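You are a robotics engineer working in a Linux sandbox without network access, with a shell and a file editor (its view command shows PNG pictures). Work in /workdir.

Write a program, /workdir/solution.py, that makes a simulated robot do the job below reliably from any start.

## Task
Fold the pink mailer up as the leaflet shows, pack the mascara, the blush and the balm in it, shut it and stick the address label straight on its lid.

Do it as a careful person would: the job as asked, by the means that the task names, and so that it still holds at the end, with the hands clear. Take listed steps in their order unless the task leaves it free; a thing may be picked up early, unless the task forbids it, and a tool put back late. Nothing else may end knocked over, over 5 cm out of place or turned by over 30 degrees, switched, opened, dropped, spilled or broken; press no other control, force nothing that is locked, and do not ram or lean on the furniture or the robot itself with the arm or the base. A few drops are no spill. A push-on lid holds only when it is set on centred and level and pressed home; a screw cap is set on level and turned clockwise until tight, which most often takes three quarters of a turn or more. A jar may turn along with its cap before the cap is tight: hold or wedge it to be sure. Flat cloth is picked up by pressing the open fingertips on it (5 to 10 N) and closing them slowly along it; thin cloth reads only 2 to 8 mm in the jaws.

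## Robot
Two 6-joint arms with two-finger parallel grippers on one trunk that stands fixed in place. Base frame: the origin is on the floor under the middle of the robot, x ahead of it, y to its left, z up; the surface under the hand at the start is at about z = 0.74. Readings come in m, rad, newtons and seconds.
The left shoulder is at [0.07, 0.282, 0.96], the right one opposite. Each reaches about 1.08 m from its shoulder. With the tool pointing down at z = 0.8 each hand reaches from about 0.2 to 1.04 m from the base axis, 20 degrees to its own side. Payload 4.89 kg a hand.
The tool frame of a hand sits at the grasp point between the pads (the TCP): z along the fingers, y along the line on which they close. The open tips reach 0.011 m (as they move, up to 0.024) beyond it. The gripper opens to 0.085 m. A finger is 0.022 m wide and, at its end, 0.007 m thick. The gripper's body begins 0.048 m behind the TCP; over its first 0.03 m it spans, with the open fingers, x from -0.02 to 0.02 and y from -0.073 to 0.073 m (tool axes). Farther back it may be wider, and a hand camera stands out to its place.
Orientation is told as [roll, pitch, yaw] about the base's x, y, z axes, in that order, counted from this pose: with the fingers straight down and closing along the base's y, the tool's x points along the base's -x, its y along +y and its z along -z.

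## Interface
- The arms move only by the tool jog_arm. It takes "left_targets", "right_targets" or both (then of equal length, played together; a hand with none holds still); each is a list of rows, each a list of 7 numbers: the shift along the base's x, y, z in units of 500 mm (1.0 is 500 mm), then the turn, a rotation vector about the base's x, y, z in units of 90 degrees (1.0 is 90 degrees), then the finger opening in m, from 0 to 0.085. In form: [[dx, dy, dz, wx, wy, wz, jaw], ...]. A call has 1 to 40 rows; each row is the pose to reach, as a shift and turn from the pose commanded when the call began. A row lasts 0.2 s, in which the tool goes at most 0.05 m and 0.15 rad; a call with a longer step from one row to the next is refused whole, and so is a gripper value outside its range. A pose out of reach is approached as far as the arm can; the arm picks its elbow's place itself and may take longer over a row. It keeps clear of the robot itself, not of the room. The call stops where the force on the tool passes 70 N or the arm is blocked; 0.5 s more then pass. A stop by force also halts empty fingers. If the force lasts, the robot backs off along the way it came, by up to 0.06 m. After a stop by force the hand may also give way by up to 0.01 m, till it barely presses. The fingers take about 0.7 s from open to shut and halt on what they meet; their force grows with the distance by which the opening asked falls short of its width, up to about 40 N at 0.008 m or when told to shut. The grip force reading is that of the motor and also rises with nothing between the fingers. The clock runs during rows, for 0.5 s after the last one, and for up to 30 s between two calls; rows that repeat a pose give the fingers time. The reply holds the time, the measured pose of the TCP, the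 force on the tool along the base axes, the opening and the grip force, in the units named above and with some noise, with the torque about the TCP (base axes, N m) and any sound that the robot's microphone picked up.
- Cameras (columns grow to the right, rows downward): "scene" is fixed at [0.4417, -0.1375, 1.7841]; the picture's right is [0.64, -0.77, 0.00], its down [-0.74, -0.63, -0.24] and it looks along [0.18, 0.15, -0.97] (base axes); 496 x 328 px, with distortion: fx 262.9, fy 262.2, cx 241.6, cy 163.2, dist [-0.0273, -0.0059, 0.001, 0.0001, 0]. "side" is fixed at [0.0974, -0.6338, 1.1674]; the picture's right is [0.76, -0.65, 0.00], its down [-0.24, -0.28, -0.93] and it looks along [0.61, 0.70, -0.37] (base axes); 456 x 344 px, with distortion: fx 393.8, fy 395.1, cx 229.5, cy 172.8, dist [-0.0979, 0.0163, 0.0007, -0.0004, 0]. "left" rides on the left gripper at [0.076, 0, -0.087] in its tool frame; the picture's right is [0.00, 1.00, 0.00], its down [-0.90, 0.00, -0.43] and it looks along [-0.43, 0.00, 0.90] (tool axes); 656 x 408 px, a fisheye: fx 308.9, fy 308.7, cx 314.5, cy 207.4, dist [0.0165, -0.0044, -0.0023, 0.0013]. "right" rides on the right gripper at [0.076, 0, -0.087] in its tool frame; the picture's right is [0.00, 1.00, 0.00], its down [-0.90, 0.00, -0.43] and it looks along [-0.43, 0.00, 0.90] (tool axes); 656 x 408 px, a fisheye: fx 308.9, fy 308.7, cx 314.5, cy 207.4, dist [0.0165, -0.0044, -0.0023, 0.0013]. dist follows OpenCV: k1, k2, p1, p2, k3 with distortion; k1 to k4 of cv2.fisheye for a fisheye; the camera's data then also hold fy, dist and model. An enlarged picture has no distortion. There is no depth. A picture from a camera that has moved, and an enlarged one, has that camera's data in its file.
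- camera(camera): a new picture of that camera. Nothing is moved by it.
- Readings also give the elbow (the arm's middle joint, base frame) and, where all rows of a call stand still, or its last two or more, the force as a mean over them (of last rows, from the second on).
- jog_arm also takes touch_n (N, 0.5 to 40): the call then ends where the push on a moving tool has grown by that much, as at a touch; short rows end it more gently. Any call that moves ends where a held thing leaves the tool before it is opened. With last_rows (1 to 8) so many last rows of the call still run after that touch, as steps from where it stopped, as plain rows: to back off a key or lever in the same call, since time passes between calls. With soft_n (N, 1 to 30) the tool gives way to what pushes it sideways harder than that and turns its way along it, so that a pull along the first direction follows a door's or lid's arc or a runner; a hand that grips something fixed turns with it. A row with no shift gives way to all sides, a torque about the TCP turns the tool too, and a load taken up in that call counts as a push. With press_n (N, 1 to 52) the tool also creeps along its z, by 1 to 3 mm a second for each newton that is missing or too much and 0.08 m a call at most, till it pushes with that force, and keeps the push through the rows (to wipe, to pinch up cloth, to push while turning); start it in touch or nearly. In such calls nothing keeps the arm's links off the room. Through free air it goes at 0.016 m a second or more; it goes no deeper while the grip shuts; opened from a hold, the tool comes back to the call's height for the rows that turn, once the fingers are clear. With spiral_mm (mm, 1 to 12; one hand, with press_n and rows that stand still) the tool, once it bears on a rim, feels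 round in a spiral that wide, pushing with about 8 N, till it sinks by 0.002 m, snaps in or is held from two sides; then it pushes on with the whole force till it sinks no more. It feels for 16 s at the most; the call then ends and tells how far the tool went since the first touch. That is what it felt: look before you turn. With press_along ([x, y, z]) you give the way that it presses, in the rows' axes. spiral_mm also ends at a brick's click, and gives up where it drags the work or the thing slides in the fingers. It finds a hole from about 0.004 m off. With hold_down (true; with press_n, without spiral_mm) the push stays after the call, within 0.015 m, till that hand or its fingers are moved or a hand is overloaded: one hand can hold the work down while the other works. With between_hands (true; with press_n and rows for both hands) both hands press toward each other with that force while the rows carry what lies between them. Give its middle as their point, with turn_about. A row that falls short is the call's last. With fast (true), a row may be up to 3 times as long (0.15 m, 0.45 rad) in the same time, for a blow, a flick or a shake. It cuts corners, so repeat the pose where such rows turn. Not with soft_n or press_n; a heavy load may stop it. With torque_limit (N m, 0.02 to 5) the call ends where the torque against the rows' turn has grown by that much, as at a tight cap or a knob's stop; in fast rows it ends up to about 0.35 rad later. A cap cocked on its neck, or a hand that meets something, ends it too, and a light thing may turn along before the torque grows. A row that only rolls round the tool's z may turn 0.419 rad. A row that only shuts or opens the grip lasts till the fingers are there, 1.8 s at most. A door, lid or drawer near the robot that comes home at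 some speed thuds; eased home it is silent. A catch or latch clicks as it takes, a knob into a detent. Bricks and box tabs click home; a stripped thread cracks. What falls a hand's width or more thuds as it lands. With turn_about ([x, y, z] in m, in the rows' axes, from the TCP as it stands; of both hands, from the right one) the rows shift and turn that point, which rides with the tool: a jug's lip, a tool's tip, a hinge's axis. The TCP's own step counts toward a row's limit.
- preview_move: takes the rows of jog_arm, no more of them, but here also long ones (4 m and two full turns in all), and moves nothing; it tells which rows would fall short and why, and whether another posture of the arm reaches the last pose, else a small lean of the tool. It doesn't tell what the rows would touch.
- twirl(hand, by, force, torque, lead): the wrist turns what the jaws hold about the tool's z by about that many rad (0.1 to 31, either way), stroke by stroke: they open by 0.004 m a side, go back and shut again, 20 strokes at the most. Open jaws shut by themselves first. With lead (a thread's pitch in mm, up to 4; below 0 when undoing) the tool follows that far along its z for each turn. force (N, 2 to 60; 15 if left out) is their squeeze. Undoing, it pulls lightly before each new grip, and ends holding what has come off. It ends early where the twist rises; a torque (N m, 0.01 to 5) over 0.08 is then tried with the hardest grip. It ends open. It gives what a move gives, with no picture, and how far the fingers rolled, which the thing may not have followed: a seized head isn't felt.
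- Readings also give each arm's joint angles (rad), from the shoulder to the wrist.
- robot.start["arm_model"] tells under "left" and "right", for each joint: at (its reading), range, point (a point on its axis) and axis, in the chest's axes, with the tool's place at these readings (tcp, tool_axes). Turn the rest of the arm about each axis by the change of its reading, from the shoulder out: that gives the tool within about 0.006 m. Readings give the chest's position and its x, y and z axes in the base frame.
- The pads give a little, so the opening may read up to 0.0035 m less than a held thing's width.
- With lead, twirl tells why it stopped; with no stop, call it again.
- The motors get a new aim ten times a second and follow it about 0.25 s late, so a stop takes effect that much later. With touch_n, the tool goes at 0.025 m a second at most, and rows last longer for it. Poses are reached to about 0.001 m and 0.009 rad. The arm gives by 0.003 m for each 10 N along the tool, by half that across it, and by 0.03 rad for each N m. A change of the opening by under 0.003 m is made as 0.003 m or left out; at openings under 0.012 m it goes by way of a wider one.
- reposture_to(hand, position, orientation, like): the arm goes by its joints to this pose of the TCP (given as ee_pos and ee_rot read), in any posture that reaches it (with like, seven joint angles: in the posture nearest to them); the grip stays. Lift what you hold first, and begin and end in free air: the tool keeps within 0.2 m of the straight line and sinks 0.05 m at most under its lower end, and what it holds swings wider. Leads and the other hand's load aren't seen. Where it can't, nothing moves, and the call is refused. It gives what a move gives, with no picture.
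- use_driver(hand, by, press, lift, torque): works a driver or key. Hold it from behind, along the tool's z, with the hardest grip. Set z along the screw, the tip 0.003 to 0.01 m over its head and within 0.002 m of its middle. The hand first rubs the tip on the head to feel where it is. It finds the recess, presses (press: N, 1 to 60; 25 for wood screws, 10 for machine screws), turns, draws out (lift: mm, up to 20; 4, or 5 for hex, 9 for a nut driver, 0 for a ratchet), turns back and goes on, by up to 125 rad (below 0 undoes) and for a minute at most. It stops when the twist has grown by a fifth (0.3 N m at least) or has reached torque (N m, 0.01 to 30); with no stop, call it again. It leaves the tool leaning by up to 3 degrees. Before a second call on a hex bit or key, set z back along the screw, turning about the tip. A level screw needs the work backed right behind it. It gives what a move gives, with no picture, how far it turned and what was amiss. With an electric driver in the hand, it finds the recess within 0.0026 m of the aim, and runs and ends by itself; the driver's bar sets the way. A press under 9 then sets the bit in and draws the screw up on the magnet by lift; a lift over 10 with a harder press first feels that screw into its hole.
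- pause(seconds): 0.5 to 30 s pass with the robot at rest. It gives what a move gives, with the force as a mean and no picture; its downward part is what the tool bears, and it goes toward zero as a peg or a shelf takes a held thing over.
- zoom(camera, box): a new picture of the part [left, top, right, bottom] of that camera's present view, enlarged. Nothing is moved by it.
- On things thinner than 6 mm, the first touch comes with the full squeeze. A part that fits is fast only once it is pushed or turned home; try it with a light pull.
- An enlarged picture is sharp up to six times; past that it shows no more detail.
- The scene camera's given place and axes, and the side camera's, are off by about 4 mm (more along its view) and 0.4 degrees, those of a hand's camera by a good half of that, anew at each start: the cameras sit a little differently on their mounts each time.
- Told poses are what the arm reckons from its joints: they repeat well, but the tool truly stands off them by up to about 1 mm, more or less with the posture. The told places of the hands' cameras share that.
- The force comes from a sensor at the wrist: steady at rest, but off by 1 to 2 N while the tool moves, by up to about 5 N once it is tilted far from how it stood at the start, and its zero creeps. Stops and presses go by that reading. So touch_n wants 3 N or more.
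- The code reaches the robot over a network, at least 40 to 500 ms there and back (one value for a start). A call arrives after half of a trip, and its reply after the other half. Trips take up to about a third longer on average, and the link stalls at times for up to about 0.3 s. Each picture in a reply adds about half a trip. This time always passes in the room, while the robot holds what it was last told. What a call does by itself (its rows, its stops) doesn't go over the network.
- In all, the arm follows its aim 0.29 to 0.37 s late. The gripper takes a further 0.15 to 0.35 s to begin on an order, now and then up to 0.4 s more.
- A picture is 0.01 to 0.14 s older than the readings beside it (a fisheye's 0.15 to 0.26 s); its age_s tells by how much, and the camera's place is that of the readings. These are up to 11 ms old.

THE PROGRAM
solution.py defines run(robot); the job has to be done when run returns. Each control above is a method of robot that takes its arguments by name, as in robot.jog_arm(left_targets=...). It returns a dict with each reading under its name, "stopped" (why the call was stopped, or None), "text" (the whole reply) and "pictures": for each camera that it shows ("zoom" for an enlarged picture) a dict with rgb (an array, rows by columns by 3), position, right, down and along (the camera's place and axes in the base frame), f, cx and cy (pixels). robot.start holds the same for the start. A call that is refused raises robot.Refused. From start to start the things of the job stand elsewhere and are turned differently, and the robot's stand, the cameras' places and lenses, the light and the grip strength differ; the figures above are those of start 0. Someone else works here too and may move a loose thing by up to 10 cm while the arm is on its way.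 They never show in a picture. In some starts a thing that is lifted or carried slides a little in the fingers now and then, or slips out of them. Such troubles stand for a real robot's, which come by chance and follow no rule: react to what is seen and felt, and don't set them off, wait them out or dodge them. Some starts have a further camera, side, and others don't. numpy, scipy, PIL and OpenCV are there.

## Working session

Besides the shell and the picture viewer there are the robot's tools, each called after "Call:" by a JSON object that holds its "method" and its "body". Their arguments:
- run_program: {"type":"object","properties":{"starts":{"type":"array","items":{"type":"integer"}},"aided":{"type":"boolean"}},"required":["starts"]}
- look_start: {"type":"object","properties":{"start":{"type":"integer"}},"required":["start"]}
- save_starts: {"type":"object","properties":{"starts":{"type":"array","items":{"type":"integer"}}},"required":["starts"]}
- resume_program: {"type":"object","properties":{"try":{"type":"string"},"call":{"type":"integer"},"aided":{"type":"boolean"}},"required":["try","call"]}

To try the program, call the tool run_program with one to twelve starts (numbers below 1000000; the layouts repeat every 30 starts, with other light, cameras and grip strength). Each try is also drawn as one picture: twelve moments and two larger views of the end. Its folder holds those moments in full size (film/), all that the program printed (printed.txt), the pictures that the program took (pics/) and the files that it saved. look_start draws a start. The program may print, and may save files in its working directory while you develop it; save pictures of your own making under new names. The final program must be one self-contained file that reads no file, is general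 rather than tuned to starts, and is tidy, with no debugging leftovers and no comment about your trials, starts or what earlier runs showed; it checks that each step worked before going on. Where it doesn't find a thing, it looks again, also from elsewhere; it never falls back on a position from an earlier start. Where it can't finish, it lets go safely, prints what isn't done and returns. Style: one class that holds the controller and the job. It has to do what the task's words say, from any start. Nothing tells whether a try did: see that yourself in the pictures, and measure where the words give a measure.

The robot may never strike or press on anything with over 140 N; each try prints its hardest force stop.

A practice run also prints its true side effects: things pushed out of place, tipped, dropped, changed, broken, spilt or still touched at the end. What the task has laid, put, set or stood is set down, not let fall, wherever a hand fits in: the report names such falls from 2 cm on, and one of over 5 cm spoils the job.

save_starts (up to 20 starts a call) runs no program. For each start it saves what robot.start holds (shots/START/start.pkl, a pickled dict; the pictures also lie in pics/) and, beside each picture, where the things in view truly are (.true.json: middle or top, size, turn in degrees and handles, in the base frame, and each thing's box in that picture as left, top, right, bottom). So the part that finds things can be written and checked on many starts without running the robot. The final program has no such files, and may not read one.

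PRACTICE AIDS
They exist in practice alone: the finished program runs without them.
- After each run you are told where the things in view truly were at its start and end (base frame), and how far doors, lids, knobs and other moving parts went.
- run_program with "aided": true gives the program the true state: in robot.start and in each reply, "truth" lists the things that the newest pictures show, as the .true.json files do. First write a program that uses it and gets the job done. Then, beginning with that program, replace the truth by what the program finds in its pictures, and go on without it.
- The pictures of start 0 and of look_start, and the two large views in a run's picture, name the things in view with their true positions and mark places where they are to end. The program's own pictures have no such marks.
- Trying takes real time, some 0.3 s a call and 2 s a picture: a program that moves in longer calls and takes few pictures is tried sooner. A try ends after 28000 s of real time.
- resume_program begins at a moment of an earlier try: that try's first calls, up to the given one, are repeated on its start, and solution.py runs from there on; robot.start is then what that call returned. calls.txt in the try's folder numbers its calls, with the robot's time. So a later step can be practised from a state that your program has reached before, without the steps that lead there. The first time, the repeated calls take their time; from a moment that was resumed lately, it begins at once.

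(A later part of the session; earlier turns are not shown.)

```bash
cd /workdir && cat src/c_vision.py
```

```text
    # ------------------------------------------------------------------ seeing

    def picture(self, camera):
        return self.developed(camera, self.robot.camera(camera=camera)["pictures"][camera])

    @staticmethod
    def developed(camera, shot):
        """Add a map for each colour that is looked for, scaled so that 1 is the threshold."""
        image = cv2.GaussianBlur(np.asarray(shot["rgb"], np.float32), (0, 0), 0.8) + 2
        pixels = image[::4, ::4].reshape(-1, 3)
        pixels = pixels[pixels.max(axis=1) < 250]
        chroma, cast = np.log(pixels[:, ::2] / pixels[:, 1:2]), np.zeros(2)
        for width in (0.2, 0.12, 0.06, 0.06):
            weight = pixels[:, 1] ** 2 * np.exp(-((chroma - cast) ** 2).sum(axis=1) / (2 * width ** 2))
            cast = weight @ chroma / weight.sum()
        red, green, blue = np.moveaxis(image / np.exp([cast[0], 0, cast[1]]).astype(np.float32), -1, 0)
        total = red + green + blue + 30
        light = green / np.float32(np.percentile(green, 80))
        pink = (red - green - 1.5 * np.maximum(green - blue, 0)) / total / 0.042
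        maps = {"light": light, "mailer": pink, "label": light / 0.55, "stuck label": 2 - pink,
                "mascara": np.minimum(red - green, green - blue) / total / 0.033,
                "blush": (green - np.maximum(red, blue)) / total / 0.025,
                "balm": (blue - np.maximum(red, green)) / total / 0.04}
        # The gap between the black fingers would pass for the label on its black feeder.
        maps["label"][int(shot["cy"] + 0.1 * shot["f"]):] = np.nan
        return {**shot, "camera": camera, "maps": maps, "eye": np.array(shot["position"]) * 1000,
                "axes": np.column_stack([shot["right"], shot["down"], shot["along"]])}

    def project(self, picture, points):
        mount = self.mounts[picture["camera"]]
        rays = (points - picture["eye"]) @ picture["axes"] - mount[:3]
        x, y, z = np.moveaxis(rays + np.cross(rays, np.radians(mount[3:])), -1, 0)
        if picture.get("model") == "fisheye":
            radius = np.maximum(np.hypot(x, y), 1e-6)
            angle = np.minimum(np.arctan2(radius, z), 1.6)
            scale = angle * np.polyval([*picture["dist"][::-1], 1], angle ** 2) / radius
            u, v = x * scale, y * scale
        else:
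            k1, k2, p1, p2, k3 = picture.get("dist", np.zeros(5))
            x, y = x / np.maximum(z, 1), y / np.maximum(z, 1)
            square = np.minimum(x * x + y * y, 2)
            scale = np.polyval([k3, k2, k1, 1], square)
            u = x * scale + 2 * p1 * x * y + p2 * (square + 2 * x * x)
            v = y * scale + 2 * p2 * x * y + p1 * (square + 2 * y * y)
        return np.stack([picture["f"] * u + picture["cx"], picture.get("fy", picture["f"]) * v + picture["cy"]], -1)

    @staticmethod
    def sample(image, pixels, beyond=np.nan):
        pixels = pixels.astype(np.float32)
        return cv2.remap(image, pixels[..., 0], pixels[..., 1], cv2.INTER_LINEAR, borderValue=beyond)

    @staticmethod
    def filled(shape, polygons):
        mask = np.zeros(shape, np.uint8)
        for polygon in polygons:
            cv2.fillPoly(mask, [np.round(polygon * 16).astype(np.int32)], 1, shift=4)
        return mask

    @staticmethod
    def mean_over(image, area):
        return cv2.filter2D(image, -1, np.float32(area / area.sum()), borderType=cv2.BORDER_REPLICATE)

    def faces(self, name, place, eye, folds=None):
        """Outlines, in the base frame, that together cover a thing as it is seen from eye."""
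        if name == "mailer":
            return self.mailer_faces(place, eye, folds or self.folds)
        if name not in ITEMS:
            return [to_base(place, rectangle(LABEL_SIZE, FEEDER_TOP if name == "label" else LID_TOP - 1))]
        length, width, height, _ = ITEMS[name]
        if length == width:
            rim = np.array([heading(a) * width / 2 for a in range(0, 360, 10)])
        else:
            rim = rectangle((width, length))
        return [to_base(place, rim + z * Z) for z in np.linspace(0, height, 4)]

    @staticmethod
    def mailer_faces(place, eye, folds):
        frames, faces = {None: (turn(Z, place[2]), to_base(place, np.zeros(3)))}, []
        for name, (parent, hinge, away, rim) in PANELS.items():
            axes, origin = frames[parent]
            folded = axes @ turn(np.cross(away, Z), folds[name])
            origin = origin + (axes - folded) @ hinge
            frames[name] = folded, origin
            face, normal = rim @ folded.T + origin, folded[:, 2]
            faces.append(face + 1.3 * normal * np.sign((eye - face[0]) @ normal))
        return faces

    def spot(self, name, pictures):
        """Search the whole table for a thing's shape and colour. Gives its rough place and how well it fits."""
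        cell = 4
        height = FEEDER_TOP if name == "label" else ITEMS[name][2] if name in ITEMS else 2
        rows, columns = np.mgrid[-520:600:cell, 280:1080:cell]
        grid = np.stack([columns, rows, np.full(rows.shape, TABLE_TOP + height)], -1)
        half = 75 if name == "mailer" else 30
        size = (2 * half + 1,) * 2
        bearings = BEARINGS.get(name, range(-180, 0, 10))
        if name == "mailer" and self.folds["back wall"] > 15:
            bearings = self.places[name][2] + np.arange(-40, 41, 5)
        best = (0, None)
        for picture in pictures:
            eye = picture["eye"]
            found = np.clip(self.sample(picture["maps"][name], self.project(picture, grid)) - 0.5, 0, 1)
            surely, maybe = np.nan_to_num(found), np.nan_to_num(found, nan=name == "label")
            near = self.places.get(name, eye)[:2] if name == "mailer" else eye[:2]
            for bearing in bearings:
                shadows = [eye + (face - eye) * (TABLE_TOP + height - eye[2]) / (face[:, 2:] - eye[2])
                           for face in self.faces(name, (*near, bearing), eye)]
                inside = self.filled(size, [(face[:, :2] - near) / cell + half for face in shadows])
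                if name == "label":
                    around = [self.filled(size, [to_base((0, 0, bearing), rim)[:, :2] / cell + half])
                              for rim in FEEDER_RIMS]
                else:
                    around = [cv2.dilate(inside, np.ones((9, 9), np.uint8)) > inside]
                score = self.mean_over(surely, inside) - np.max([self.mean_over(maybe, area) for area in around], 0)
                index = np.unravel_index(score.argmax(), score.shape)
                if score[index] > best[0]:
                    best = score[index], np.array([*grid[index][:2], bearing], float)
        return best[1], best[0]

    def edges(self, name, picture, faces, reach):
        """Match the outline of the faces with the nearest edges of the thing's colour in the picture.

        Gives the indices of the matched points, the edge and its normal at each, and how many were in view.
        """
        polygons = [self.project(picture, face) for face in faces]
        mask = self.filled(picture["maps"][name].shape, polygons).astype(np.float32)
        pixels = np.vstack(polygons)
        normals = np.vstack([np.roll(p, -1, axis=0) - np.roll(p, 1, axis=0) for p in polygons])[:, ::-1] * (1, -1)
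        normals /= np.linalg.norm(normals, axis=1, keepdims=True) + 1e-9
        ahead, behind = self.sample(mask, pixels[:, None] + normals[:, None] * [[2], [-2]]).T
        index = np.flatnonzero(np.abs(ahead - behind) > 0.9)
        if not len(index):
            return index, pixels[index], normals[index], 0
        pixels, normals = pixels[index], normals[index] * np.sign(behind - ahead)[index, None]
        offsets = np.arange(-reach - 4, reach + 5)
        rays = pixels[:, None] + normals[:, None] * offsets[:, None]
        colour = self.sample(picture["maps"][name], rays) - 1
        lit = self.sample(picture["maps"]["light"], rays) > (0.22 if name != "label" else 0)
        before, after = colour[:, 3:-4], colour[:, 4:-3]
        falls = ((before > 0) & (after <= 0) & (colour[:, 1:-6] > 0) & (colour[:, 6:-1] < 0) & (colour[:, 7:] < 0)
                 & lit[:, 7:])
        crossing = np.where(falls, offsets[3:-4] + before / np.where(falls, before - after, 1), np.inf)
        nearest = crossing[np.arange(len(index)), np.abs(crossing).argmin(axis=1)]
        hit = np.isfinite(nearest)
        in_view = (lit[:, reach + 8] & (lit[:, reach] | (colour[:, reach] > 0))) | hit
        return index[hit], pixels[hit] + normals[hit] * nearest[hit, None], normals[hit], in_view.sum()

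    def fit(self, name, faces, guess, spread, pictures, reaches=(24, 12, 6, 3)):
        """Adjust the values that faces(values, eye) takes until its outline lies on the edges in the pictures.

        Gives the values and the share of the outline in view that lies on an edge.
        """
        guess, spread = np.array(guess, float), np.array(spread, float)
        values = guess

        def misses(values, matches):
            return np.concatenate([
                ((self.project(picture, np.vstack(faces(values, picture["eye"]))[index]) - edge) * normal).sum(1)
                for picture, (index, edge, normal, _) in zip(pictures, matches)])

        def errors(values, matches, scale):
            miss = misses(values, matches) / scale
            return np.r_[np.sign(miss) * np.sqrt(np.log1p(miss ** 2)), 2 * (values - guess) / spread]

        for reach in reaches:
            matches = [self.edges(name, picture, faces(values, picture["eye"]), reach) for picture in pictures]
            values = least_squares(errors, values, x_scale=spread, max_nfev=8, args=(matches, reach / 3)).x
        in_view = sum(match[3] for match in matches)
        return values, (np.abs(misses(values, matches)) < 2).sum() / max(in_view, 30)

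    def measure(self, name, place, pictures):
        return self.fit(name, partial(self.faces, name), place, [10, 10, 10], pictures, (14, 7, 3))

    def read_fold(self, panel, pictures):
        """Take for a crease the angle at which the mailer covers the pink in the pictures best."""
        def agreement(angle):
            total = -3 * abs(angle - self.folds[panel])
            for picture in pictures:
                maps = picture["maps"]
                faces = self.faces("mailer", self.places["mailer"], picture["eye"], {**self.folds, panel: angle})
                mask = self.filled(maps["light"].shape, [self.project(picture, face) for face in faces]) > 0
                pink = maps["mailer"][mask] > 1
                total += pink.sum() - (~pink & (maps["light"][mask] > 0.22)).sum()
            return total

        self.folds[panel] = max([self.folds[panel], *range(-39 if panel == "lid" else 1, 102, 10)], key=agreement)

    def read_mailer(self, pictures, doubtful):
        """Read the doubtful creases roughly, then fit the place and all loose creases. Tells how well they fit."""
        def faces(values, eye):
            return self.faces("mailer", values[:3], eye, {**self.folds, **dict(zip(panels, values[3:]))})

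        for panel in doubtful:
            self.read_fold(panel, pictures)
        panels = [panel for panel, angle in self.folds.items() if angle not in (0, 90)]
        guess = [*self.places["mailer"], *(self.folds[panel] for panel in panels)]
        values, share = self.fit("mailer", faces, guess, [30, 30, 15] + [6] * len(panels), pictures)
        self.places["mailer"] = values[:3]
        self.folds.update(zip(panels, values[3:]))
        return share

    def view_mailer(self, cam=None):
        """Pictures from both hands, from high above the mailer's left and right; of a shut one, from its front."""
        middle = PIVOT if self.folds["lid"] < 60 else -70 * Y
        place = (*to_base(self.places["mailer"], middle)[:2], FACING)
        self.rise()
        self.move({hand: self.pose((sign * (115 if cam is None else 150), 0, HIGH), cam or OUTWARD[hand], jaw=85,
                                   place=place) for hand, sign in SIDE.items()}, rest=2)
        return [self.picture(hand) for hand in SIDE]

    def expect(self, folds):
        """Note the angles at which a step is meant to leave creases; the next look checks them."""
        self.folds.update(folds)
        self.unchecked += [panel for panel in folds if panel not in self.unchecked]

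    def look(self):
        """Measure where the mailer is and how its creases stand, unless nothing has moved since the last look."""
        if self.reply is self.last_look[0]:
            return self.last_look[1]
        place, folds = self.places["mailer"], dict(self.folds)
        for least, lost in ((0.7, False), (0.65, True), (0.55, False), (0.55, True)):
            if lost:
                with suppress(RuntimeError):
                    self.search("mailer")
            pictures = self.view_mailer()
            if self.unchecked:
                # A first round finds the place, so that a shift is not taken for a bent crease.
                self.read_mailer(pictures, self.unchecked)
                self.folds = dict(folds)
            for doubtful in (self.unchecked, 2 * list(PANELS)[1:]):
                if self.read_mailer(pictures, doubtful) > least:
                    self.unchecked, self.last_look = [], (self.reply, pictures)
                    return pictures
            self.places["mailer"], self.folds = place, dict(folds)
        raise RuntimeError("the mailer does not look as expected")

    def folded(self, least, *panels):
        self.look()
        return all(self.folds[panel] >= least for panel in panels)

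    def search(self, *names):
        """Find things roughly, with the fixed camera and with the hands out to the sides."""
        self.rise()
        for x in (700, 820, 520):
            self.move({hand: self.pose((sign * 330, 0, 330), jaw=85, place=(x, 0, FACING))
                       for hand, sign in SIDE.items()}, rest=2)
            pictures = [self.picture(camera) for camera in self.mounts]
            for name in names:
                place, score = self.spot(name, {"mailer": pictures[:1], "label": pictures[1:]}.get(name, pictures))
                if score > 0.45:
                    self.places[name] = place
                    names = [other for other in names if other != name]
            if not names:
                return
        raise RuntimeError("not found: " + ", ".join(names))

    def locate(self, name):
        """Measure a cosmetic or the label from close by. Gives the hand that then hovers over it, and its picture."""
        poor_views = 0
        for _ in range(2 * TRIES):
            before = self.places[name]
            hand = "left" if before[1] > self.work_y else "right"
            y, height = (45, 210) if name == "label" else (-40, 105)
            # Glare can wash a colour out, so a poor view is followed by one from another side.
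            bearing = (before[2], FACING + 45 * SIDE[hand], FACING)[poor_views % 3]
            stand = (*np.minimum(before[:2], FAR - 40), bearing)
            self.make_way()
            self.move({hand: [self.pose((0, y, z), jaw=85, place=stand) for z in (210, height)]}, rest=2)
            picture = self.picture(hand)
            place, score = self.spot(name, [picture])
            if score < 0.4:
                poor_views += 1
                self.search(name)
                continue
            self.places[name], share = self.measure(name, place, [picture])
            if np.linalg.norm(self.places[name][:2] - before[:2]) < 30:
                if share > 0.3:
                    return hand, picture
                poor_views += 1
        raise RuntimeError(f"the {name} cannot be made out")

    def calibrate(self, pictures):
        """Learn from several views of the flat mailer how the hand cameras sit on their mounts."""
        def faces(values, eye):
            self.mounts.update(left=values[3:9], right=values[9:])
            return self.faces("mailer", values[:3], eye)

        guess = [*self.places["mailer"], *np.zeros(12)]
        values, share = self.fit("mailer", faces, guess, [30, 30, 15] + [2, 2, 2, 0.2, 0.2, 0.2] * 2, pictures)
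        good = share > 0.7
        self.mounts.update(left=values[3:9] * good, right=values[9:] * good)
        self.places["mailer"] = values[:3]
        return good

    def find_table_edge(self, pictures):
        """The table's front edge runs along y; the floor in front of it is darker."""
        xs, ys = np.arange(300, 620), np.arange(-400, 450, 5)
        grid = np.stack([*np.meshgrid(xs, ys), np.full((len(ys), len(xs)), TABLE_TOP)], -1)
        steps = []
        for picture in pictures:
            pixels = self.project(picture, grid)
            light = np.log(self.sample(picture["maps"]["light"], pixels))
            light[(light < np.log(0.15)) | (self.sample(picture["maps"]["mailer"], pixels) > 0.5)] = np.nan
            steps.append(light[:, 4:] - light[:, :-4])
        steps = np.vstack(steps)
        seen = np.isfinite(steps).sum(axis=0) > 40
        profile = np.zeros(len(seen))
        profile[seen] = np.nanmedian(steps[:, seen], axis=0)
        if profile.max() < 0.08:
            raise RuntimeError("the table's edge is not in view")
        peak = np.flatnonzero(profile > 0.6 * profile.max())
        peak = peak[peak > peak[-1] - 8]
        return np.average(xs[2:-2][peak], weights=profile[peak])
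```

```bash
cd /workdir && cat src/d_layout.py
```

```text
    # ------------------------------------------------------------------ making room

    def survey(self):
        self.search("mailer", "label", *ITEMS)
        pictures = self.view_mailer(cam=-90) + self.view_mailer()
        if not self.calibrate(pictures):
            raise RuntimeError("the flat mailer cannot be made out")
        edge = self.find_table_edge(pictures)
        self.locate("label")
        self.table_edge = edge
        feeder = self.feeder()
        gap = cKDTree(to_base(self.places["mailer"], FLAT)[:, :2]).query(feeder)[0].min()
        for self.work_y in WORK_Y:
            beside_hand = feeder[feeder[:, 0] < edge + 200, 1] > self.work_y - 290
            if not beside_hand.any() and self.sweep().query(feeder)[0].min() > min(15, gap - 3):
                break

    def feeder(self):
        rim = np.vstack([rectangle(FEEDER_SIZE, y=FEEDER_BEHIND_LABEL), rectangle(LABEL_SIZE)])
        return to_base(self.places["label"], rim)[:, :2]

    def sweep(self):
        """Points of the table that the flat mailer passes over on its way to the work place."""
        place = self.places["mailer"]
        start, end = to_base(place, PIVOT)[:2], np.array([self.table_edge + FRONT_DEPTH + PIVOT[1], self.work_y])
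        spin = wrap(FACING - place[2])
        route = [(*middle, place[2]) for middle in np.linspace(start, end, 20)]
        route += [(*end, place[2] + part) for part in np.linspace(0, spin, 40)]
        route += [(end[0] - back, end[1], FACING) for back in range(0, FRONT_DEPTH - SIDES_DEPTH, 10)]
        return cKDTree(np.vstack([to_base(stop, FLAT - PIVOT)[:, :2] for stop in route]))

    def room(self, name, points):
        """By how much a cosmetic at these points would clear the mailer's way, the work and the feeder."""
        radius = np.hypot(*ITEMS[name][:2]) / 2
        return np.min([self.sweep().query(points)[0] - radius - 10,
                       np.abs(points[..., 1] - self.work_y) - radius - 195,
                       cKDTree(self.feeder()).query(points)[0] - 60], axis=0)

    def crowded(self):
        """The cosmetics that lie in the way, the outermost first."""
        names = [name for name in ITEMS if self.room(name, self.places[name][:2]) < 0]
        return sorted(names, key=lambda name: -abs(self.places[name][1] - self.work_y))

    def parking_place(self, name):
        """The nearest free place on the same side of the work."""
        start = self.places[name][:2]
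        ys = np.arange(self.work_y + 200, self.work_y + 371, 10) if start[1] > self.work_y else np.arange(-430, 0, 10)
        spots = np.stack(np.meshgrid(self.table_edge + np.arange(70, 401, 10), ys), -1).reshape(-1, 2)
        others = cKDTree([self.places[other][:2] for other in ITEMS if other != name])
        room = np.minimum(self.room(name, spots), others.query(spots)[0] - 115)
        best = np.argmax(np.minimum(room, 15) - 0.05 * np.linalg.norm(spots - start, axis=1))
        return np.array([*spots[best], self.places[name][2]])

    def obstacles(self, name, picture):
        """Points of everything that stands round a cosmetic, and of the tall things among it."""
        tall = self.feeder()
        if self.clicks:
            tall = np.vstack([tall, to_base(self.places["mailer"], rectangle((210, 126)))[:, :2]])
        x, y = np.meshgrid(*[np.arange(-120, 121, 3)] * 2)
        grid = to_base(self.places[name], np.stack([x, y, np.full(x.shape, 14)], -1))
        pixels = self.project(picture, grid)
        taken = np.any([self.sample(picture["maps"][other], pixels) > 1 for other in ITEMS if other != name], axis=0)
        return cKDTree(np.vstack([tall, grid[binary_opening(taken)][:, :2]])), cKDTree(tall)

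    def hand_fits(self, name, everything, tall):
        """Whether a cosmetic is within easy reach, with room for the fingers and the knuckles beside it."""
        place, span = self.places[name], ITEMS[name][1] / 2 + 13
        fingers = to_base(place, [(sign * span, y, 0) for sign in (-1, 1) for y in (-5, 5)])[:, :2]
        knuckles = to_base(place, np.linspace(-1, 1, 9)[:, None] * (span + 15) * X)[:, :2]
        return everything.query(fingers)[0].min() > 11 and tall.query(knuckles)[0].min() > 22 and all(place[:2] < FAR)

    def drag_free(self, hand, name, everything):
        """Press the fingertips on a cosmetic and draw it the way that has most room."""
        place, bearings = self.places[name], np.arange(0, 360, 15)
        ends = place[:2] + 45 * np.column_stack([cos(bearings), sin(bearings)])
        best = np.min([everything.query(ends)[0], ends[:, 0] - self.table_edge, *(FAR - ends).T], axis=0).argmax()
        bearing = bearings[best]
        over = [self.pose(z * Z, 180 + wrap(bearing, 180), (bearing, 15), 0, (*place[:2], 0))
                for z in (110, 52, 10)]
        self.move({hand: over[:2]}, rest=1)
        if self.move({hand: over[2]}, step=5, touch_n=4):
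            position, axes = self.aim[hand]
            self.move({hand: (position + 45 * heading(bearing), axes, None)}, step=6, rest=1,
                      press_n=6, press_along=[0, 0, -1])
            self.places[name] = np.array([*ends[best], place[2]])
        self.let_go(hand)

    def approach(self, name):
        """Locate a cosmetic and see that a hand fits round it. Gives the hand and its lean, away from the feeder."""
        for attempt in range(TRIES):
            hand, picture = self.locate(name)
            place, feeder, lean = self.places[name], self.feeder(), (-90, 0)
            gap, nearest = cKDTree(feeder).query(place[:2])
            if name == "balm" and gap < 100:
                x, y = place[:2] - feeder[nearest]
                away = np.degrees(np.arctan2(y, x))
                place[2] = FACING + wrap(away, 180)
                lean = (away - place[2], np.interp(gap, [35, 60], [20, 0]))
            everything, tall = self.obstacles(name, picture)
            if attempt == TRIES - 1 or self.hand_fits(name, everything, tall):
                return hand, lean
            self.drag_free(hand, name, everything)

    def grasp(self, name):
        """Take hold of a cosmetic where it lies, flat or on its side. Gives the hand and its lean."""
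        hand, lean = self.approach(name)
        place, (length, width, height, _) = self.places[name], ITEMS[name]
        low = GRIP_HEIGHT + 11 * sin(lean[1])
        over = [self.pose(heading(lean[0]) * z * sin(lean[1]) + (low + z) * Z, lean=lean, jaw=width + 16, place=place)
                for z in (100, 20, 0)]
        self.move({hand: over[:2]}, rest=1)
        if self.move({hand: over[2]}, touch_n=5):
            raise RuntimeError(f"the fingers came down on the {name} or beside it")
        for size in (width, height):
            self.move({hand: self.pose(low * Z, lean=lean, jaw=size - 3, place=place)}, rest=3)
            if self.reply[f"{hand}_grasp_force"] > 2:
                break
        if abs(self.width(hand) - size) > 4 or self.reply[f"{hand}_grasp_force"] < 2:
            raise RuntimeError(f"the {name} is not in the fingers")
        if length > size == width:
            pictures = [self.picture(hand)]
            held, score = self.spot(name, pictures)
            if score > 0.45 and np.linalg.norm(self.measure(name, held, pictures)[0][:2] - place[:2]) > 8:
                raise RuntimeError(f"the {name} is not held by its middle")
        return hand, lean

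    def set_down(self, hand, pose):
        self.move({hand: pose}, step=15, rest=1, touch_n=5, carrying=True)
        self.grip([hand], self.jaw[hand] + 8)

    def carry_height(self, stops):
        """A cosmetic is carried low, unless its way leads past the feeder."""
        way = np.vstack([np.linspace(start[:2], end[:2], 30) for start, end in zip(stops, stops[1:])])
        return FEEDER_TOP + 25 if cKDTree(self.feeder()).query(way)[0].min() < 70 else 35

    def make_room(self):
        for name in self.crowded():
            hand, lean = self.grasp(name)
            start, goal, jaw = self.places[name], self.parking_place(name), self.jaw[hand]
            low, high = GRIP_HEIGHT + 11 * sin(lean[1]), self.carry_height([start, goal])
            self.move({hand: [self.pose(z * Z, lean=lean, jaw=jaw, place=place)
                              for place, z in ((start, high), (goal, high), (goal, low + 9))]}, step=25, carrying=True)
            self.set_down(hand, self.pose(low * Z, lean=lean, jaw=jaw, place=goal))
            self.places[name] = goal

    def slide(self, goal):
        """Drag the mailer toward the goal under two fingertips. They slip a little, so they go a little farther."""
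        flat = self.folds["back wall"] < 15
        pivot, radius, lean = (PIVOT, 125, 8) if flat else (12 * Y, 170, 15)
        if max(self.folds[f"{hand} outer wall"] for hand in SIDE) > FLAP_REST:
            pivot, radius, lean = 5 * Y, 68, 10
        place = self.places["mailer"]
        start, end = to_base(place, pivot)[:2], to_base(goal, pivot)[:2]
        most = STROKE if flat and np.linalg.norm(end - start) < 30 else 5
        spin = np.clip(wrap(goal[2] - place[2]) * 1.15, -most, most)
        low = 5.4 * sin(lean) - 1.8

        def tips(part, z):
            frame = (*(start + (end - start) * part), FACING + spin * (part - 0.55))
            return {hand: self.pose((sign * radius, 0, z), lean=(OUTWARD[hand], lean), jaw=0, place=frame)
                    for hand, sign in SIDE.items()}

        self.make_way()
        self.move(tips(0, 150))
        self.move(tips(0, 10), rest=1)
        self.move(tips(0, low), step=4, rest=1)
        stops = [tips(part, low) for part in np.linspace(0, 1.1, 11)[1:]]
        self.move({hand: [stop[hand] for stop in stops] for hand in SIDE}, step=15, rest=1)
        self.move(tips(1.1, 30), rest=1)
        bearing = place[2] + spin / 1.15
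        self.places["mailer"] = np.array([*to_base((*end, bearing), -pivot)[:2], bearing])

    def bring(self, x, slack=1):
        """Slide the mailer until it faces the robot with the middle of its base at x."""
        goal = np.array([x, self.work_y, FACING])
        for _ in range(10):
            self.look()
            miss = self.places["mailer"] - goal
            if np.all(np.abs([*miss[:2], wrap(miss[2])]) < slack * np.array([3.5, 12, 2])):
                return
            self.slide(goal)
        raise RuntimeError("the mailer does not slide into place")
```

```bash
cd /workdir && cat src/e_fold.py
```

```text
    # ------------------------------------------------------------------ folding

    def edge_y(self, x):
        """Where the table's edge runs under the mailer, at its X."""
        place = self.places["mailer"]
        return (place[0] + x * cos(place[2]) - self.table_edge) / sin(place[2])

    def fold_front_wall(self):
        """The wall juts out over the table's edge; a finger comes up under it and bends it well past upright."""
        def push(angle):
            lean = np.interp(angle, [30, 90], [25, 0])
            along, behind = forward(90 - angle), forward(-angle)
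            corner = np.array([-28, -61.5, 1.2]) - 1.2 * behind - 5.5 * forward(lean - 90)
            if angle > 90:
                return self.pose(corner + 51 * along, cam=180)
            depth = np.interp(angle, [0, 90], [24, 12])
            return self.pose(corner + 62.5 * along - depth * forward(lean), cam=180, lean=(-90, lean))

        self.bring(self.table_edge + FRONT_DEPTH)
        self.make_way()
        self.hold_down("right", 5, 40, lean=(90, 20), cam=0)
        self.expect({"front wall": 70})
        self.move({"left": [self.pose((-150, -130, 140), jaw=0)]
                   + [self.pose(tip, 180, (-90, 25)) for tip in ((-28, -155, 40), (-28, -145, -38))]})
        self.move({"left": [push(angle) for angle in range(-12, 140, 6)]}, step=20, rest=2)
        self.move({"left": [push(120), push(100), self.pose((-28, -75, 100), 180), self.pose((-200, -60, 200))]})
        self.let_go("right")

    def raise_back_wall(self):
        """Tip the mailer over the table's edge, get a finger under its raised lid and bend the back wall up."""
        lean = (180, 52)

        def tip_over(z, tilt, x=0, y=0):
            return self.pose((x, self.edge_y(0) + y, z), lean=(-90, tilt), jaw=0)

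        def push(angle):
            gap = 1.5 + 13 * sin(angle) + max(31 * cos(angle), -9 * cos(angle))
            return self.pose(np.array([-122, 61.5, 1.2]) + 137 * forward(angle - 90) - gap * forward(angle), 0, lean)

        self.bring(self.table_edge + SIDES_DEPTH)
        self.make_way()
        self.expect({"back wall": 35, "left lid wing": 15})
        self.move({"left": [self.pose((-170, 100, 140), -45, (180, 25), jaw=0), self.pose((-163, 190, 50), 0, lean)],
                   "right": [tip_over(150, 0, x=60), tip_over(60, 0)]})
        self.move({"right": tip_over(10, 0)})
        self.move({"right": tip_over(-5, 0)}, step=5, rest=1)
        self.move({"right": tip_over(-5, 22)}, swing=0.05, rest=1)
        self.move({"left": [self.pose((-163, 192, 13), 0, lean), self.pose((-122, 192, 13), 0, lean), push(20)]})
        self.move({"right": [tip_over(-5, 10), tip_over(30, 10)]}, step=10, swing=0.05)
        self.move({"right": tip_over(30, 15, -20, 40)})
        self.move({"right": tip_over(-3, 15, -20, 40)}, step=8, rest=1)
        self.move({"left": [push(angle) for angle in np.linspace(20, 98, 10)]}, rest=2)
        self.move({"left": [push(angle) for angle in np.linspace(95, 40, 5)]})
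        self.move({"left": [self.pose((-168, 190, 65), 0, lean), self.pose((-205, 150, 200), -45, (180, 25))],
                   "right": tip_over(100, 10, y=20)})

    def push_lid(self, angle):
        """Pose of the left hand behind the end of the straight lid, with the back wall at this angle."""
        lean = np.interp(angle, [40, 80], [13, 0])
        reach = 240 * forward(angle - 90) - 22 * forward(-lean) if angle < 90 else 218 * forward(angle - 90)
        tip = np.array([0, 61.5, 1.2]) + reach - 1.5 * forward(angle) + 11 * forward(-90 - lean)
        return self.pose(tip, lean=(90, lean), jaw=0)

    def fold_back_wall(self):
        start = self.folds["back wall"] - 8
        behind = 61.5 + 240 * cos(start) + 25
        self.make_way()
        self.expect({"back wall": 66})
        self.move({"left": [self.pose((x, behind, 240 * sin(start) + z), jaw=0) for x, z in ((-190, 90), (0, 90), (0, 0))]})
        self.hold_down("right", 158, 12, lean=(0, 42))
        self.move({"left": [self.push_lid(angle) for angle in np.linspace(start, 142, 22)]}, rest=2)
        self.move({"left": [self.push_lid(angle) for angle in np.linspace(142, 58, 8)]})
        self.rise(["left"])
        self.let_go("right")

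    def fold_ears(self, hand):
        """Bend in both ears on a hand's side, while the other hand pins the base."""
        sign = SIDE[hand]

        def at(tip, end):
            # At the back ear the hand also leans forward, away from the lid's wing.
            return self.pose(tip, lean=(OUTWARD[hand] - sign * 15 * (end > 0), 40), jaw=0)

        def push(end, wall, angle):
            up, inward = forward(end * (wall - 90)), forward(end * wall)
            along, normal = sign * X * cos(angle) + inward * sin(angle), inward * cos(angle) - sign * X * sin(angle)
            spot = np.array([sign * 99.5, end * 61.5, 1.2]) + 36 * up + 38 * along
            pad = np.abs(turn(Z, self.places["mailer"][2]) @ normal @ at(spot, end)[1]) @ (11, 5.4, 0)
            return at(spot - normal * (1.5 + pad), end)

        if self.places["mailer"][0] < EARS_X - 12:
            self.bring(EARS_X)
        self.make_way()
        self.hold_down(OTHER[hand], -sign * 30, 15, lean=(OUTWARD[OTHER[hand]], 20))
        self.move({hand: at((sign * 190, 0, 110), 0)})
        for end, name in ((-1, "front"), (1, "back")):
            wall = self.folds[f"{name} wall"]
            if self.folds[f"{hand} {name} ear"] < EAR_REST:
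                self.expect({f"{hand} {name} ear": 70})
                near = [at((sign * x, end * y, z), end) for x, y, z in ((185, 60, 70), (170, 120, 45))]
                self.move({hand: near + [push(end, wall, angle) for angle in (-30, *range(-10, 141, 10))]}, rest=2)
                self.move({hand: [push(end, wall, angle) for angle in range(120, 50, -20)]
                           + [at((sign * 170, end * 45, 60), end)]})
        self.let_go(OTHER[hand])

    def pin_base(self, hand):
        """Pin the base from one side, leaving room for the other hand on the opposite side wall."""
        self.make_way()
        self.hold_down(hand, SIDE[hand] * 30, -5, lean=(OUTWARD[hand], 22), cam=OUTWARD[hand])

    def lift_flap(self, hand, top):
        """Path that takes a finger under a side flap and up to top; a flat flap is met beyond the table's edge."""
        sign = SIDE[hand]
        y = np.clip(self.edge_y(sign * 215) - 22, -56, -44)

        def under(angle):
            lean = np.interp(angle, [10, 75], [35, 10])
            depth = np.interp(angle, [75, 95], [28, 40])
            x = 103 + 134 * cos(angle) + 1.5 * sin(angle) - depth * sin(lean) + 13 * cos(lean)
            z = 1.2 + 134 * sin(angle) - 1.5 * cos(angle) - depth * cos(lean) - 13 * sin(lean)
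            part = np.interp(angle, [30, 70], [0, 1])
            return self.pose((sign * x, y + part * (-20 - y), z), lean=(OUTWARD[hand] - sign * 10 * part, lean), jaw=0)

        above, beside, below = (self.pose((sign * x, y, z), lean=(OUTWARD[hand], 28), jaw=0)
                                for x, z in ((230, 170), (265, 40), (255, -45)))
        rest = self.folds[f"{hand} outer wall"]
        if rest < FLAP_REST:
            return [above, beside, below, *map(under, (-8, 0, 8, *range(15, top + 1, 5)))]
        return [above, beside, *map(under, np.linspace(np.clip(rest - 12, 15, 40), top, 11))]

    def raise_flap(self, hand):
        """Crease a side flap upward, so that it will not jam against the ears once these stand upright."""
        if abs(self.edge_y(SIDE[hand] * 215) + SIDES_DEPTH) > 12:
            self.bring(self.table_edge + SIDES_DEPTH)
        path = self.lift_flap(hand, 95)
        self.pin_base(OTHER[hand])
        self.expect({f"{hand} outer wall": 40})
        self.move({hand: path + path[-5:-14:-4] + path[:1]})
        self.let_go(OTHER[hand])

    def roll_pose(self, hand, outer, curl):
        """Open hand whose outer finger stays behind the outer wall while the inner one draws the inner wall down.

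        outer is the outer wall's angle and curl that of the inner wall against it.
        """
        def ray(angle):
            return np.array([cos(angle), sin(angle)])

        top = outer + min(99, curl * np.interp(curl, [60, 125], [0.6, 0.8]))
        reach = np.interp(curl, [80, 140, 160, 180], [42, 55, 56, 51])
        x, z = ((103, 1.2) + 63.5 * ray(outer) + 6.5 * ray(top) + reach * ray(outer + curl)
                + 1.5 * ray(outer + curl - 90) + (np.interp(curl, [70, 100], [5, 0]), 0))
        jaw = np.clip(104.7 - x, 9.5, 64) if curl > 85 else 64
        return self.pose((SIDE[hand] * (x + jaw / 2), 20, z + 11 * sin(ROLL_LEAN)), lean=(-90, ROLL_LEAN), jaw=jaw)

    def draw_walls_upright(self, hand):
        """Stand the front and back walls up by drawing the slanted top edges of a hand's ears together.

        The two edges lie farther apart than the hand opens, so the back one is fetched first.
        """
        def grab(wall, lift):
            """Distance from the box's middle, and height, of the finger that lies on an ear."""
            return np.array([55.5 - 43.5 * sin(wall) + 51.5 * cos(wall), 43.5 * cos(wall) + 51.5 * sin(wall) + lift])

        def at(x, back, front):
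            span = (back[0] + front[0], back[1] - front[1])
            tip = (SIDE[hand] * x, (back[0] - front[0]) / 2, (back[1] + front[1]) / 2)
            tilt = np.degrees(np.arctan2(span[1], span[0]))
            return self.pose(tip, OUTWARD[hand], (-90, tilt), min(83, np.hypot(*span)))

        back, front = (np.clip(self.folds[f"{end} wall"], 50, 70) for end in ("back", "front"))
        x = 103 + 45 * cos(np.mean([self.folds[f"{hand} {end} ear"] for end in ("back", "front")]))
        waiting = np.array([81 - grab(back, 0)[0], 76])
        fetch = [at(x, grab(back, -3), waiting), at(x, grab(back + 7, -3), (waiting + grab(front, 9)) / 2),
                 at(x, grab(back + 14, -3), grab(front, 7)), at(x, grab(back + 14, -3), grab(front, -3))]
        # The ears are also drawn inward, or they would press the side flap down.
        squeeze = [at(x - inward, grab(b, -4), grab(f, -5)) for inward, b, f in
                   np.linspace((0, back + 14, front), (18, 87, 85), 5)[1:]]
        self.move({hand: [at(x, grab(back, z), waiting + (0, z)) for z in (55, 8)]}, rest=1)
        self.expect({"front wall": 88, "back wall": 88, f"{hand} front ear": 84, f"{hand} back ear": 84})
        self.move({hand: fetch + squeeze}, step=2, rest=1)

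    def lock_side(self, hand):
        """Stand a side wall up, roll its inner wall over the ears and press its tabs into their slots."""
        helper = OTHER[hand]
        first = self.folds[f"{helper} outer wall"] < 80
        if first and self.edge_y(0) > 15 - LOCK_DEPTH:
            self.bring(self.table_edge + LOCK_DEPTH, slack=3)
        path = self.lift_flap(hand, 70)
        self.pin_base(helper)
        self.expect({f"{hand} outer wall": 90, f"{hand} wall top": 90, f"{hand} inner wall": 90})
        self.move({hand: path + [self.roll_pose(hand, *angles)
                                 for angles in ((80, 15), (86, 28), (88, 40), (88, 52), (90, 65), (90, 80))]})
        self.let_go(helper)
        self.move({helper: self.raised(helper, 70)})
        if first:
            self.draw_walls_upright(helper)
        for curls in ((95, 110, 125), (135, 145, 152, 158, 164), (170, 175, 180)):
            self.move({hand: [self.roll_pose(hand, 90, curl) for curl in curls]}, step=4)
            if self.load(hand) > 14 and curls[-1] < 180:
                raise RuntimeError("the inner wall does not roll in")
        self.folds.update({f"{hand} front ear": 90, f"{hand} back ear": 90})
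        self.seat_tabs(hand, 2 if first else 4)

    def seat_tabs(self, hand, clicks):
        """Straddle the doubled wall and press on it with the palm, until so many tabs have clicked home in all."""
        def at(z, jaw):
            return self.pose((SIDE[hand] * 99.8, 20, z), lean=(-90, ROLL_LEAN), jaw=jaw)

        for depth in (3, -4, -9, -13):
            # A pinch lines the tabs up with their slots; it is eased again, or its friction takes up the push.
            for _ in range(TRIES):
                self.grip([hand], 4, rest=4)
                lined_up = self.width(hand) < 10.5
                self.grip([hand], 10.5, rest=3)
                if lined_up:
                    break
            self.move({hand: at(depth, 10.5)}, step=3, rest=2)
            if self.clicks >= clicks:
                break
        self.grip([hand], 14, rest=3)
        self.move({hand: at(22, 14)}, rest=1)
        self.grip([hand], 50)
        self.move({hand: [at(100, 50), self.pose((SIDE[hand] * 170, -30, 160))]})
        self.let_go(OTHER[hand])
        if self.clicks < clicks:
            raise RuntimeError("the tabs did not click home")

    def locked(self, hand, clicks):
        return self.folded(80, f"{hand} outer wall") and self.clicks >= clicks
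```

```bash
cd /workdir && cat src/f_close.py; cat tmp/build.py
```

```text
    # ------------------------------------------------------------------ packing and shutting

    def move_mailer(self, goal):
        """Pinch the left wall and slide the box to the goal; the hand keeps hold of it."""
        def pinch(z, jaw, place=None):
            return self.pose((-99.7, -22, z), jaw=jaw, place=place)

        self.make_way()
        self.move({"left": [pinch(150, 35), pinch(80, 35)]}, rest=1)
        if self.move({"left": pinch(38, 35)}, touch_n=6):
            raise RuntimeError("the fingers came down on the wall")
        self.grip(["left"], 0)
        if not 6 < self.width("left") < 14:
            raise RuntimeError("the wall is not in the fingers")
        self.move({"left": pinch(38, 0, goal)}, step=20, rest=1, carrying=True)
        self.places["mailer"] = np.array(goal, float)

    def crease_tuck(self):
        """Bend the tuck flap far over, and the lid back so that the box stays open for packing."""
        def pinch(lid, tuck, out=27, jaw=0):
            tip = LID_HINGE + LID_LENGTH * forward(lid) + out * forward(lid + tuck) + 45 * X
            return self.oriented(tip, forward(lid + tuck), X, jaw)

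        self.move_mailer((PACK_X, self.work_y, FACING))
        lid, tuck = self.folds["back wall"] - 90 + self.folds["lid"], self.folds["tuck flap"]
        self.move({"right": [self.pose((200, 20, HIGH + 20), -45), pinch(lid, tuck, 85, 60), pinch(lid, tuck, 27, 60)]})
        self.move({"right": pinch(lid, tuck)}, rest=2)
        if self.width("right") < 0.5:
            raise RuntimeError("the tuck flap is not in the fingers")
        self.expect({"lid": -24, "tuck flap": 65})
        self.move({"right": [pinch(*angles) for angles in np.linspace((lid, tuck), (-55, 128), 13)]}, step=12, rest=1)
        self.move({"right": [pinch(*angles) for angles in np.linspace((-55, 128), (-27, 66), 6)]}, step=15)
        self.grip(SIDE, 32)
        self.move({"right": [pinch(-27, 66, 85, 32), self.pose((200, 0, 260), -45)], "left": self.raised("left", 110)})

    def packed(self, name):
        """Whether a cosmetic is seen lying on the floor of the box."""
        pictures = self.look()
        length, width, height, _ = ITEMS[name]
        x, y = np.meshgrid(np.arange(-92, 93, 2), np.arange(-56, 57, 2))
        floor = to_base(self.places["mailer"], np.stack([x, y, np.full(x.shape, height + 3)], -1))
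        seen = [self.sample(picture["maps"][name], self.project(picture, floor)) > 1 for picture in pictures]
        return 4 * np.any(seen, axis=0).sum() > 0.4 * length * width

    def pack(self, name):
        """Carry a cosmetic low along a lane that clears the lid's wings, and lift it in over the side wall."""
        def over(z):
            return self.pose((x, y, z), lean=(180, tilt), jaw=jaw)

        hand, _ = self.grasp(name)
        sign, jaw, start, mailer = SIDE[hand], self.jaw[hand], self.places[name], self.places["mailer"]
        x, y = ITEMS[name][3]
        tilt = x / 55 * 13
        lane = [(along, mailer[1] - sign * 230, FACING) for along in (start[0], mailer[0])]
        height = self.carry_height([start, *lane])
        way = [self.pose(height * Z, jaw=jaw, place=stop) for stop in lane]
        self.move({hand: [self.raised(hand, height - GRIP_HEIGHT), *way, self.pose((sign * 170, y, 100), jaw=jaw),
                          over(95), over(40)]}, carrying=True)
        self.set_down(hand, over(3.2 + GRIP_HEIGHT + jaw / 2 * abs(sin(tilt))))
        jaw = self.jaw[hand]
        self.move({hand: [over(130), self.pose((sign * 190, -40, 150), jaw=jaw)]})

    def wing_pose(self, hand, lid, wing, out=0, jaw=0):
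        """Pose for pinching a lid wing, with the lid tipped forward by lid and the wing bent by wing."""
        across = SIDE[hand] * X * cos(wing) + forward(lid + 90) * sin(wing)
        wrist = forward(lid) * cos(35) + across * sin(35)
        tip = LID_HINGE + SIDE[hand] * 93 * X + 72 * forward(lid) + 33 * across + out * wrist
        return self.oriented(tip, wrist, across, jaw)

    def straddle_pose(self, lid, tuck, out=0):
        """Open hand across the lid's front corner, one finger on the lid and one on the tuck flap."""
        corner = LID_HINGE + LID_LENGTH * forward(lid) + 25 * X
        on_lid = corner - 35 * forward(lid) - 1.5 * forward(lid + 90)
        on_tuck = corner + 35 * forward(lid + tuck) - 1.5 * forward(lid + tuck + 90)
        wrist = forward(lid + tuck / 2 - 90)
        return self.oriented((on_lid + on_tuck) / 2 + out * wrist, wrist, X, np.linalg.norm(on_tuck - on_lid))

    def push_lid_pose(self, lid, jaw=64, lean=0):
        spot = LID_HINGE + 84 * forward(lid) + 25 * X - 1.5 * forward(lid + 90)
        return self.oriented(spot + jaw / 2 * forward(lean + 90), forward(lean), X, jaw)

    def shut_lid(self):
        """Both hands fold the wings in and start the lid down; then one guides the tuck flap in and presses."""
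        lid, tuck = self.folds["back wall"] - 90 + self.folds["lid"], self.folds["tuck flap"]
        wings = {hand: self.folds[f"{hand} lid wing"] for hand in SIDE}
        self.make_way()
        self.move({hand: [self.pose((sign * 230, 0, 230), -90 + sign * 45, jaw=50),
                          self.wing_pose(hand, lid, wings[hand], 70, 50), self.wing_pose(hand, lid, wings[hand], 0, 50)]
                   for hand, sign in SIDE.items()})
        self.move({hand: self.wing_pose(hand, lid, wings[hand]) for hand in SIDE}, rest=2)
        if min(map(self.width, SIDE)) < 0.5:
            raise RuntimeError("a wing is not in the fingers")
        self.expect({"lid": 90, "tuck flap": 90, "left lid wing": 90, "right lid wing": 90})
        self.move({hand: [self.wing_pose(hand, lid, wing) for wing in np.linspace(wings[hand], 100, 8)]
                   for hand in SIDE})
        self.move({hand: [self.wing_pose(hand, angle, 100) for angle in np.linspace(lid, HANDOVER, 10)]
                   for hand in SIDE}, step=12)
        self.move({"right": self.wing_pose("right", HANDOVER, 96, 0, 16)}, rest=2)
        self.move({"right": [self.wing_pose("right", HANDOVER, 96, 45, 16), self.pose((150, -70, 200), lean=(-90, 30)),
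                             self.pose((110, -30, 250), -45), self.straddle_pose(HANDOVER, tuck, 60),
                             self.straddle_pose(HANDOVER, tuck)]})
        self.move({"left": self.wing_pose("left", HANDOVER, 96, 0, 16)}, rest=2)
        self.move({"left": [self.wing_pose("left", HANDOVER, 96, 45, 16), self.pose((-190, -80, 170), lean=(-90, 30))]})
        self.move({"right": [self.straddle_pose(*angles) for angles in (
            (42, 68), (47, 74), (52, 84), (55, 95), (57, 105), (59, 112), (62, 112), (65, 112), (68, 110), (71, 106))]},
            step=10, rest=1)
        self.move({"right": [self.push_lid_pose(72, 55, 25), self.push_lid_pose(74, 64, 12)]}, step=10)
        self.move({"right": [self.push_lid_pose(angle) for angle in (80, 86, 89, 91, 93)]}, step=6, rest=1)

    # ------------------------------------------------------------------ labelling

    def label_pose(self, y, z, jaw=0, place=None):
        """Right hand laid nearly flat, to hold the label's front edge by its faces."""
        axes = turn(X, -28) @ turn(Z, self.twist)
        return self.oriented((0, y, z), axes @ -Y, axes @ X, jaw, place)

    def take_label(self):
        """Pinch the label's jutting edge, squarely or, where the arm would meet the robot, from one side."""
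        self.locate("label")
        feeder = self.places["label"]
        for self.twist in (0, -15, -30, 15):
            path = [self.pose((0, -100, 170), -45, (-90, 30), 30, feeder),
                    *(self.label_pose(y, z, 30, feeder) for y, z in ((-85, 125), (-70, 81), (-LABEL_PINCH, 81)))]
            if "fall short" not in self.robot.preview_move(right_targets=self.targets("right", path))["text"]:
                break
        else:
            raise RuntimeError("the label is out of reach")
        self.move({"right": path[:2]})
        if self.move({"right": path[2:]}, rest=1, touch_n=6):
            raise RuntimeError("the hand met the feeder")
        self.grip(["right"], 0)
        self.move({"right": [self.label_pose(y, z, place=feeder) for y, z in ((-38, 88), (-45, 105), (-65, 150))]},
                  step=8, carrying=True)

    def aim_label(self):
        """Hold the label over the lid and see how it sits in the fingers. Gives the frame to lay it straight in."""
        mailer, tip = self.places["mailer"], np.array([0, -25, 130])

        def faces(values, eye):
            x, y, spin, droop = values
            sheet = rectangle(LABEL_SIZE) @ turn(Z, spin).T + (x, y + LABEL_PINCH, 0)
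            return [to_base(mailer, tip + sheet @ turn(X, -droop).T)]

        self.move({"right": [self.label_pose(tip[1], z) for z in (150, tip[2])]}, carrying=True)
        self.move({"left": self.pose((-70, 0, HIGH), 180, jaw=85)}, rest=2)
        values, share = self.fit("stuck label", faces, [0, 0, 0, 36], [10, 10, 10, 4], [self.picture("left")])
        if share > 0.4:
            bearing = mailer[2] - values[2]
            return (*to_base((*mailer[:2], bearing), (-values[0], -values[1], 0))[:2], bearing)
        if self.width("right") < 0.1:
            raise RuntimeError("the label is not in the fingers")
        return mailer

    def stick_label(self):
        """Draw the label off its feeder, lay it on the lid from its far edge on, and pin it before letting go."""
        self.look()
        self.take_label()
        hold = partial(self.label_pose, place=self.aim_label())
        self.move({"left": [self.pose((-160, 20, z), 180, (180, 30), jaw=0) for z in (230, 110)]})
        self.move({"right": [hold(y, z) for y, z in ((-22, 118), (-25, 105), (-31, 90), (-34, 76))]},
                  step=8, carrying=True)
        self.move({"left": [self.pose((x, 35, z), 180, (140, 25), jaw=0) for x, z in ((-60, 100), (0, 85), (0, 74))]})
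        self.move({"left": self.raised("left", 0)}, rest=6, press_n=10, press_along=[0, 0, -1], hold_down=True)
        self.move({"right": hold(-31, 82, 13)}, rest=2)
        self.move({"right": hold(-60, 82, 13)}, step=6)
        self.move({"right": [hold(-100, 110, 13), self.pose((220, -40, 200))]})
        self.let_go("left")

    def labelled(self):
        """Whether the label is seen on the lid."""
        pictures = self.look()
        x, y = np.meshgrid(np.arange(-85, 86, 2), np.arange(-50, 51, 2))
        lid = to_base(self.places["mailer"], np.stack([x, y, np.full(x.shape, LID_TOP)], -1))
        white = [self.sample(picture["maps"]["stuck label"], self.project(picture, lid)) > 1 for picture in pictures]
        return 4 * np.all(white, axis=0).sum() > 0.5 * np.prod(LABEL_SIZE)

    def smooth_label(self):
        """Press the label on all over, which also presses the lid home."""
        self.make_way()
        self.move({"left": self.pose((0, 0, 150), jaw=0)})
        for x, y in ((0, 0), (-33, 33), (33, 33), (33, -33), (0, -33), (-33, -33)):
            self.move({"left": [self.pose((x, y, z), jaw=0) for z in (80, 72)]})
            self.move({"left": self.pose((x, y, 52), jaw=0)}, step=4, touch_n=10)
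            self.move({"left": self.pose((x, y, 80), jaw=0)})
        self.smoothed = True

    # ------------------------------------------------------------------ the job

    def plan(self):
        """The steps in their order: what is to be done, how, and how to tell that it is done."""
        steps = [
            ("find everything", self.survey, lambda: self.table_edge is not None),
            ("make room for the mailer", self.make_room, lambda: not self.crowded()),
            ("fold the front wall up", self.fold_front_wall, partial(self.folded, 58, "front wall")),
            ("raise the back wall", self.raise_back_wall, partial(self.folded, 22, "back wall")),
            ("fold the back wall up", self.fold_back_wall, partial(self.folded, 58, "back wall"))]
        steps += [(f"fold the {hand} ears in", partial(self.fold_ears, hand),
                   partial(self.folded, EAR_REST, f"{hand} front ear", f"{hand} back ear")) for hand in ("right", "left")]
        steps += [(f"raise the {hand} flap", partial(self.raise_flap, hand),
                   partial(self.folded, FLAP_REST + 8, f"{hand} outer wall")) for hand in SIDE]
        # The left wing is already bent a little; it clears the left flap only while the lid still leans back.
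        steps += [(f"lock the {hand} side wall", partial(self.lock_side, hand), partial(self.locked, hand, clicks))
                  for hand, clicks in (("left", 2), ("right", 4))]
        steps += [("crease the tuck flap", self.crease_tuck, partial(self.folded, 45, "tuck flap"))]
        steps += [(f"pack the {name}", partial(self.pack, name), partial(self.packed, name)) for name in ITEMS]
        steps += [
            ("shut the lid", self.shut_lid, partial(self.folded, 80, "lid", "tuck flap", "left lid wing", "right lid wing")),
            ("lay the label on the lid", self.stick_label, self.labelled),
            ("press the label on", self.smooth_label, lambda: self.smoothed)]
        return steps

    def achieve(self, title, action, done):
        for _ in range(TRIES):
            if done():
                return
            try:
                action()
            except (RuntimeError, self.robot.Refused) as trouble:
                print(f"Could not {title}: {trouble}")
                self.back_off()
        if not done():
            raise RuntimeError(f"no success in {TRIES} tries")

    def run(self):
        steps = self.plan()
        for index, step in enumerate(steps):
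            try:
                self.achieve(*step)
            except (RuntimeError, self.robot.Refused) as trouble:
                print(f"Giving up ({trouble}). Not done: " + "; ".join(title for title, *_ in steps[index:]))
                break
        with suppress(RuntimeError, self.robot.Refused):
            self.back_off()


def run(robot):
    MailerJob(robot).run()
"""build.py final | dev [LAST] | resume RUN CALL [LAST]"""
import sys,glob,pickle
src=''.join(open(f).read() for f in sorted(glob.glob('/workdir/src/*.py')))
a=sys.argv[1:]
if a[0]!='final':
    state,first,last,call=None,'','',0
    if a[0]=='resume':
        d=f'/workdir/runs/{a[1]}'; call=int(a[2]); state=open(f'{d}/state_{call}.pkl','rb').read(); first=a[4] if len(a)>4 else pickle.loads(state)[0]; last=a[3] if len(a)>3 else ''
        print(d,first)
    elif len(a)>1: last=a[1]
    src+=f"\nSTATE={state!r}\nFIRST={first!r}\nLAST={last!r}\nCALL0={call}\n"+open('/workdir/tmp/dev.py').read()
compile(src,'s','exec'); open('/workdir/solution.py','w').write(src)
```

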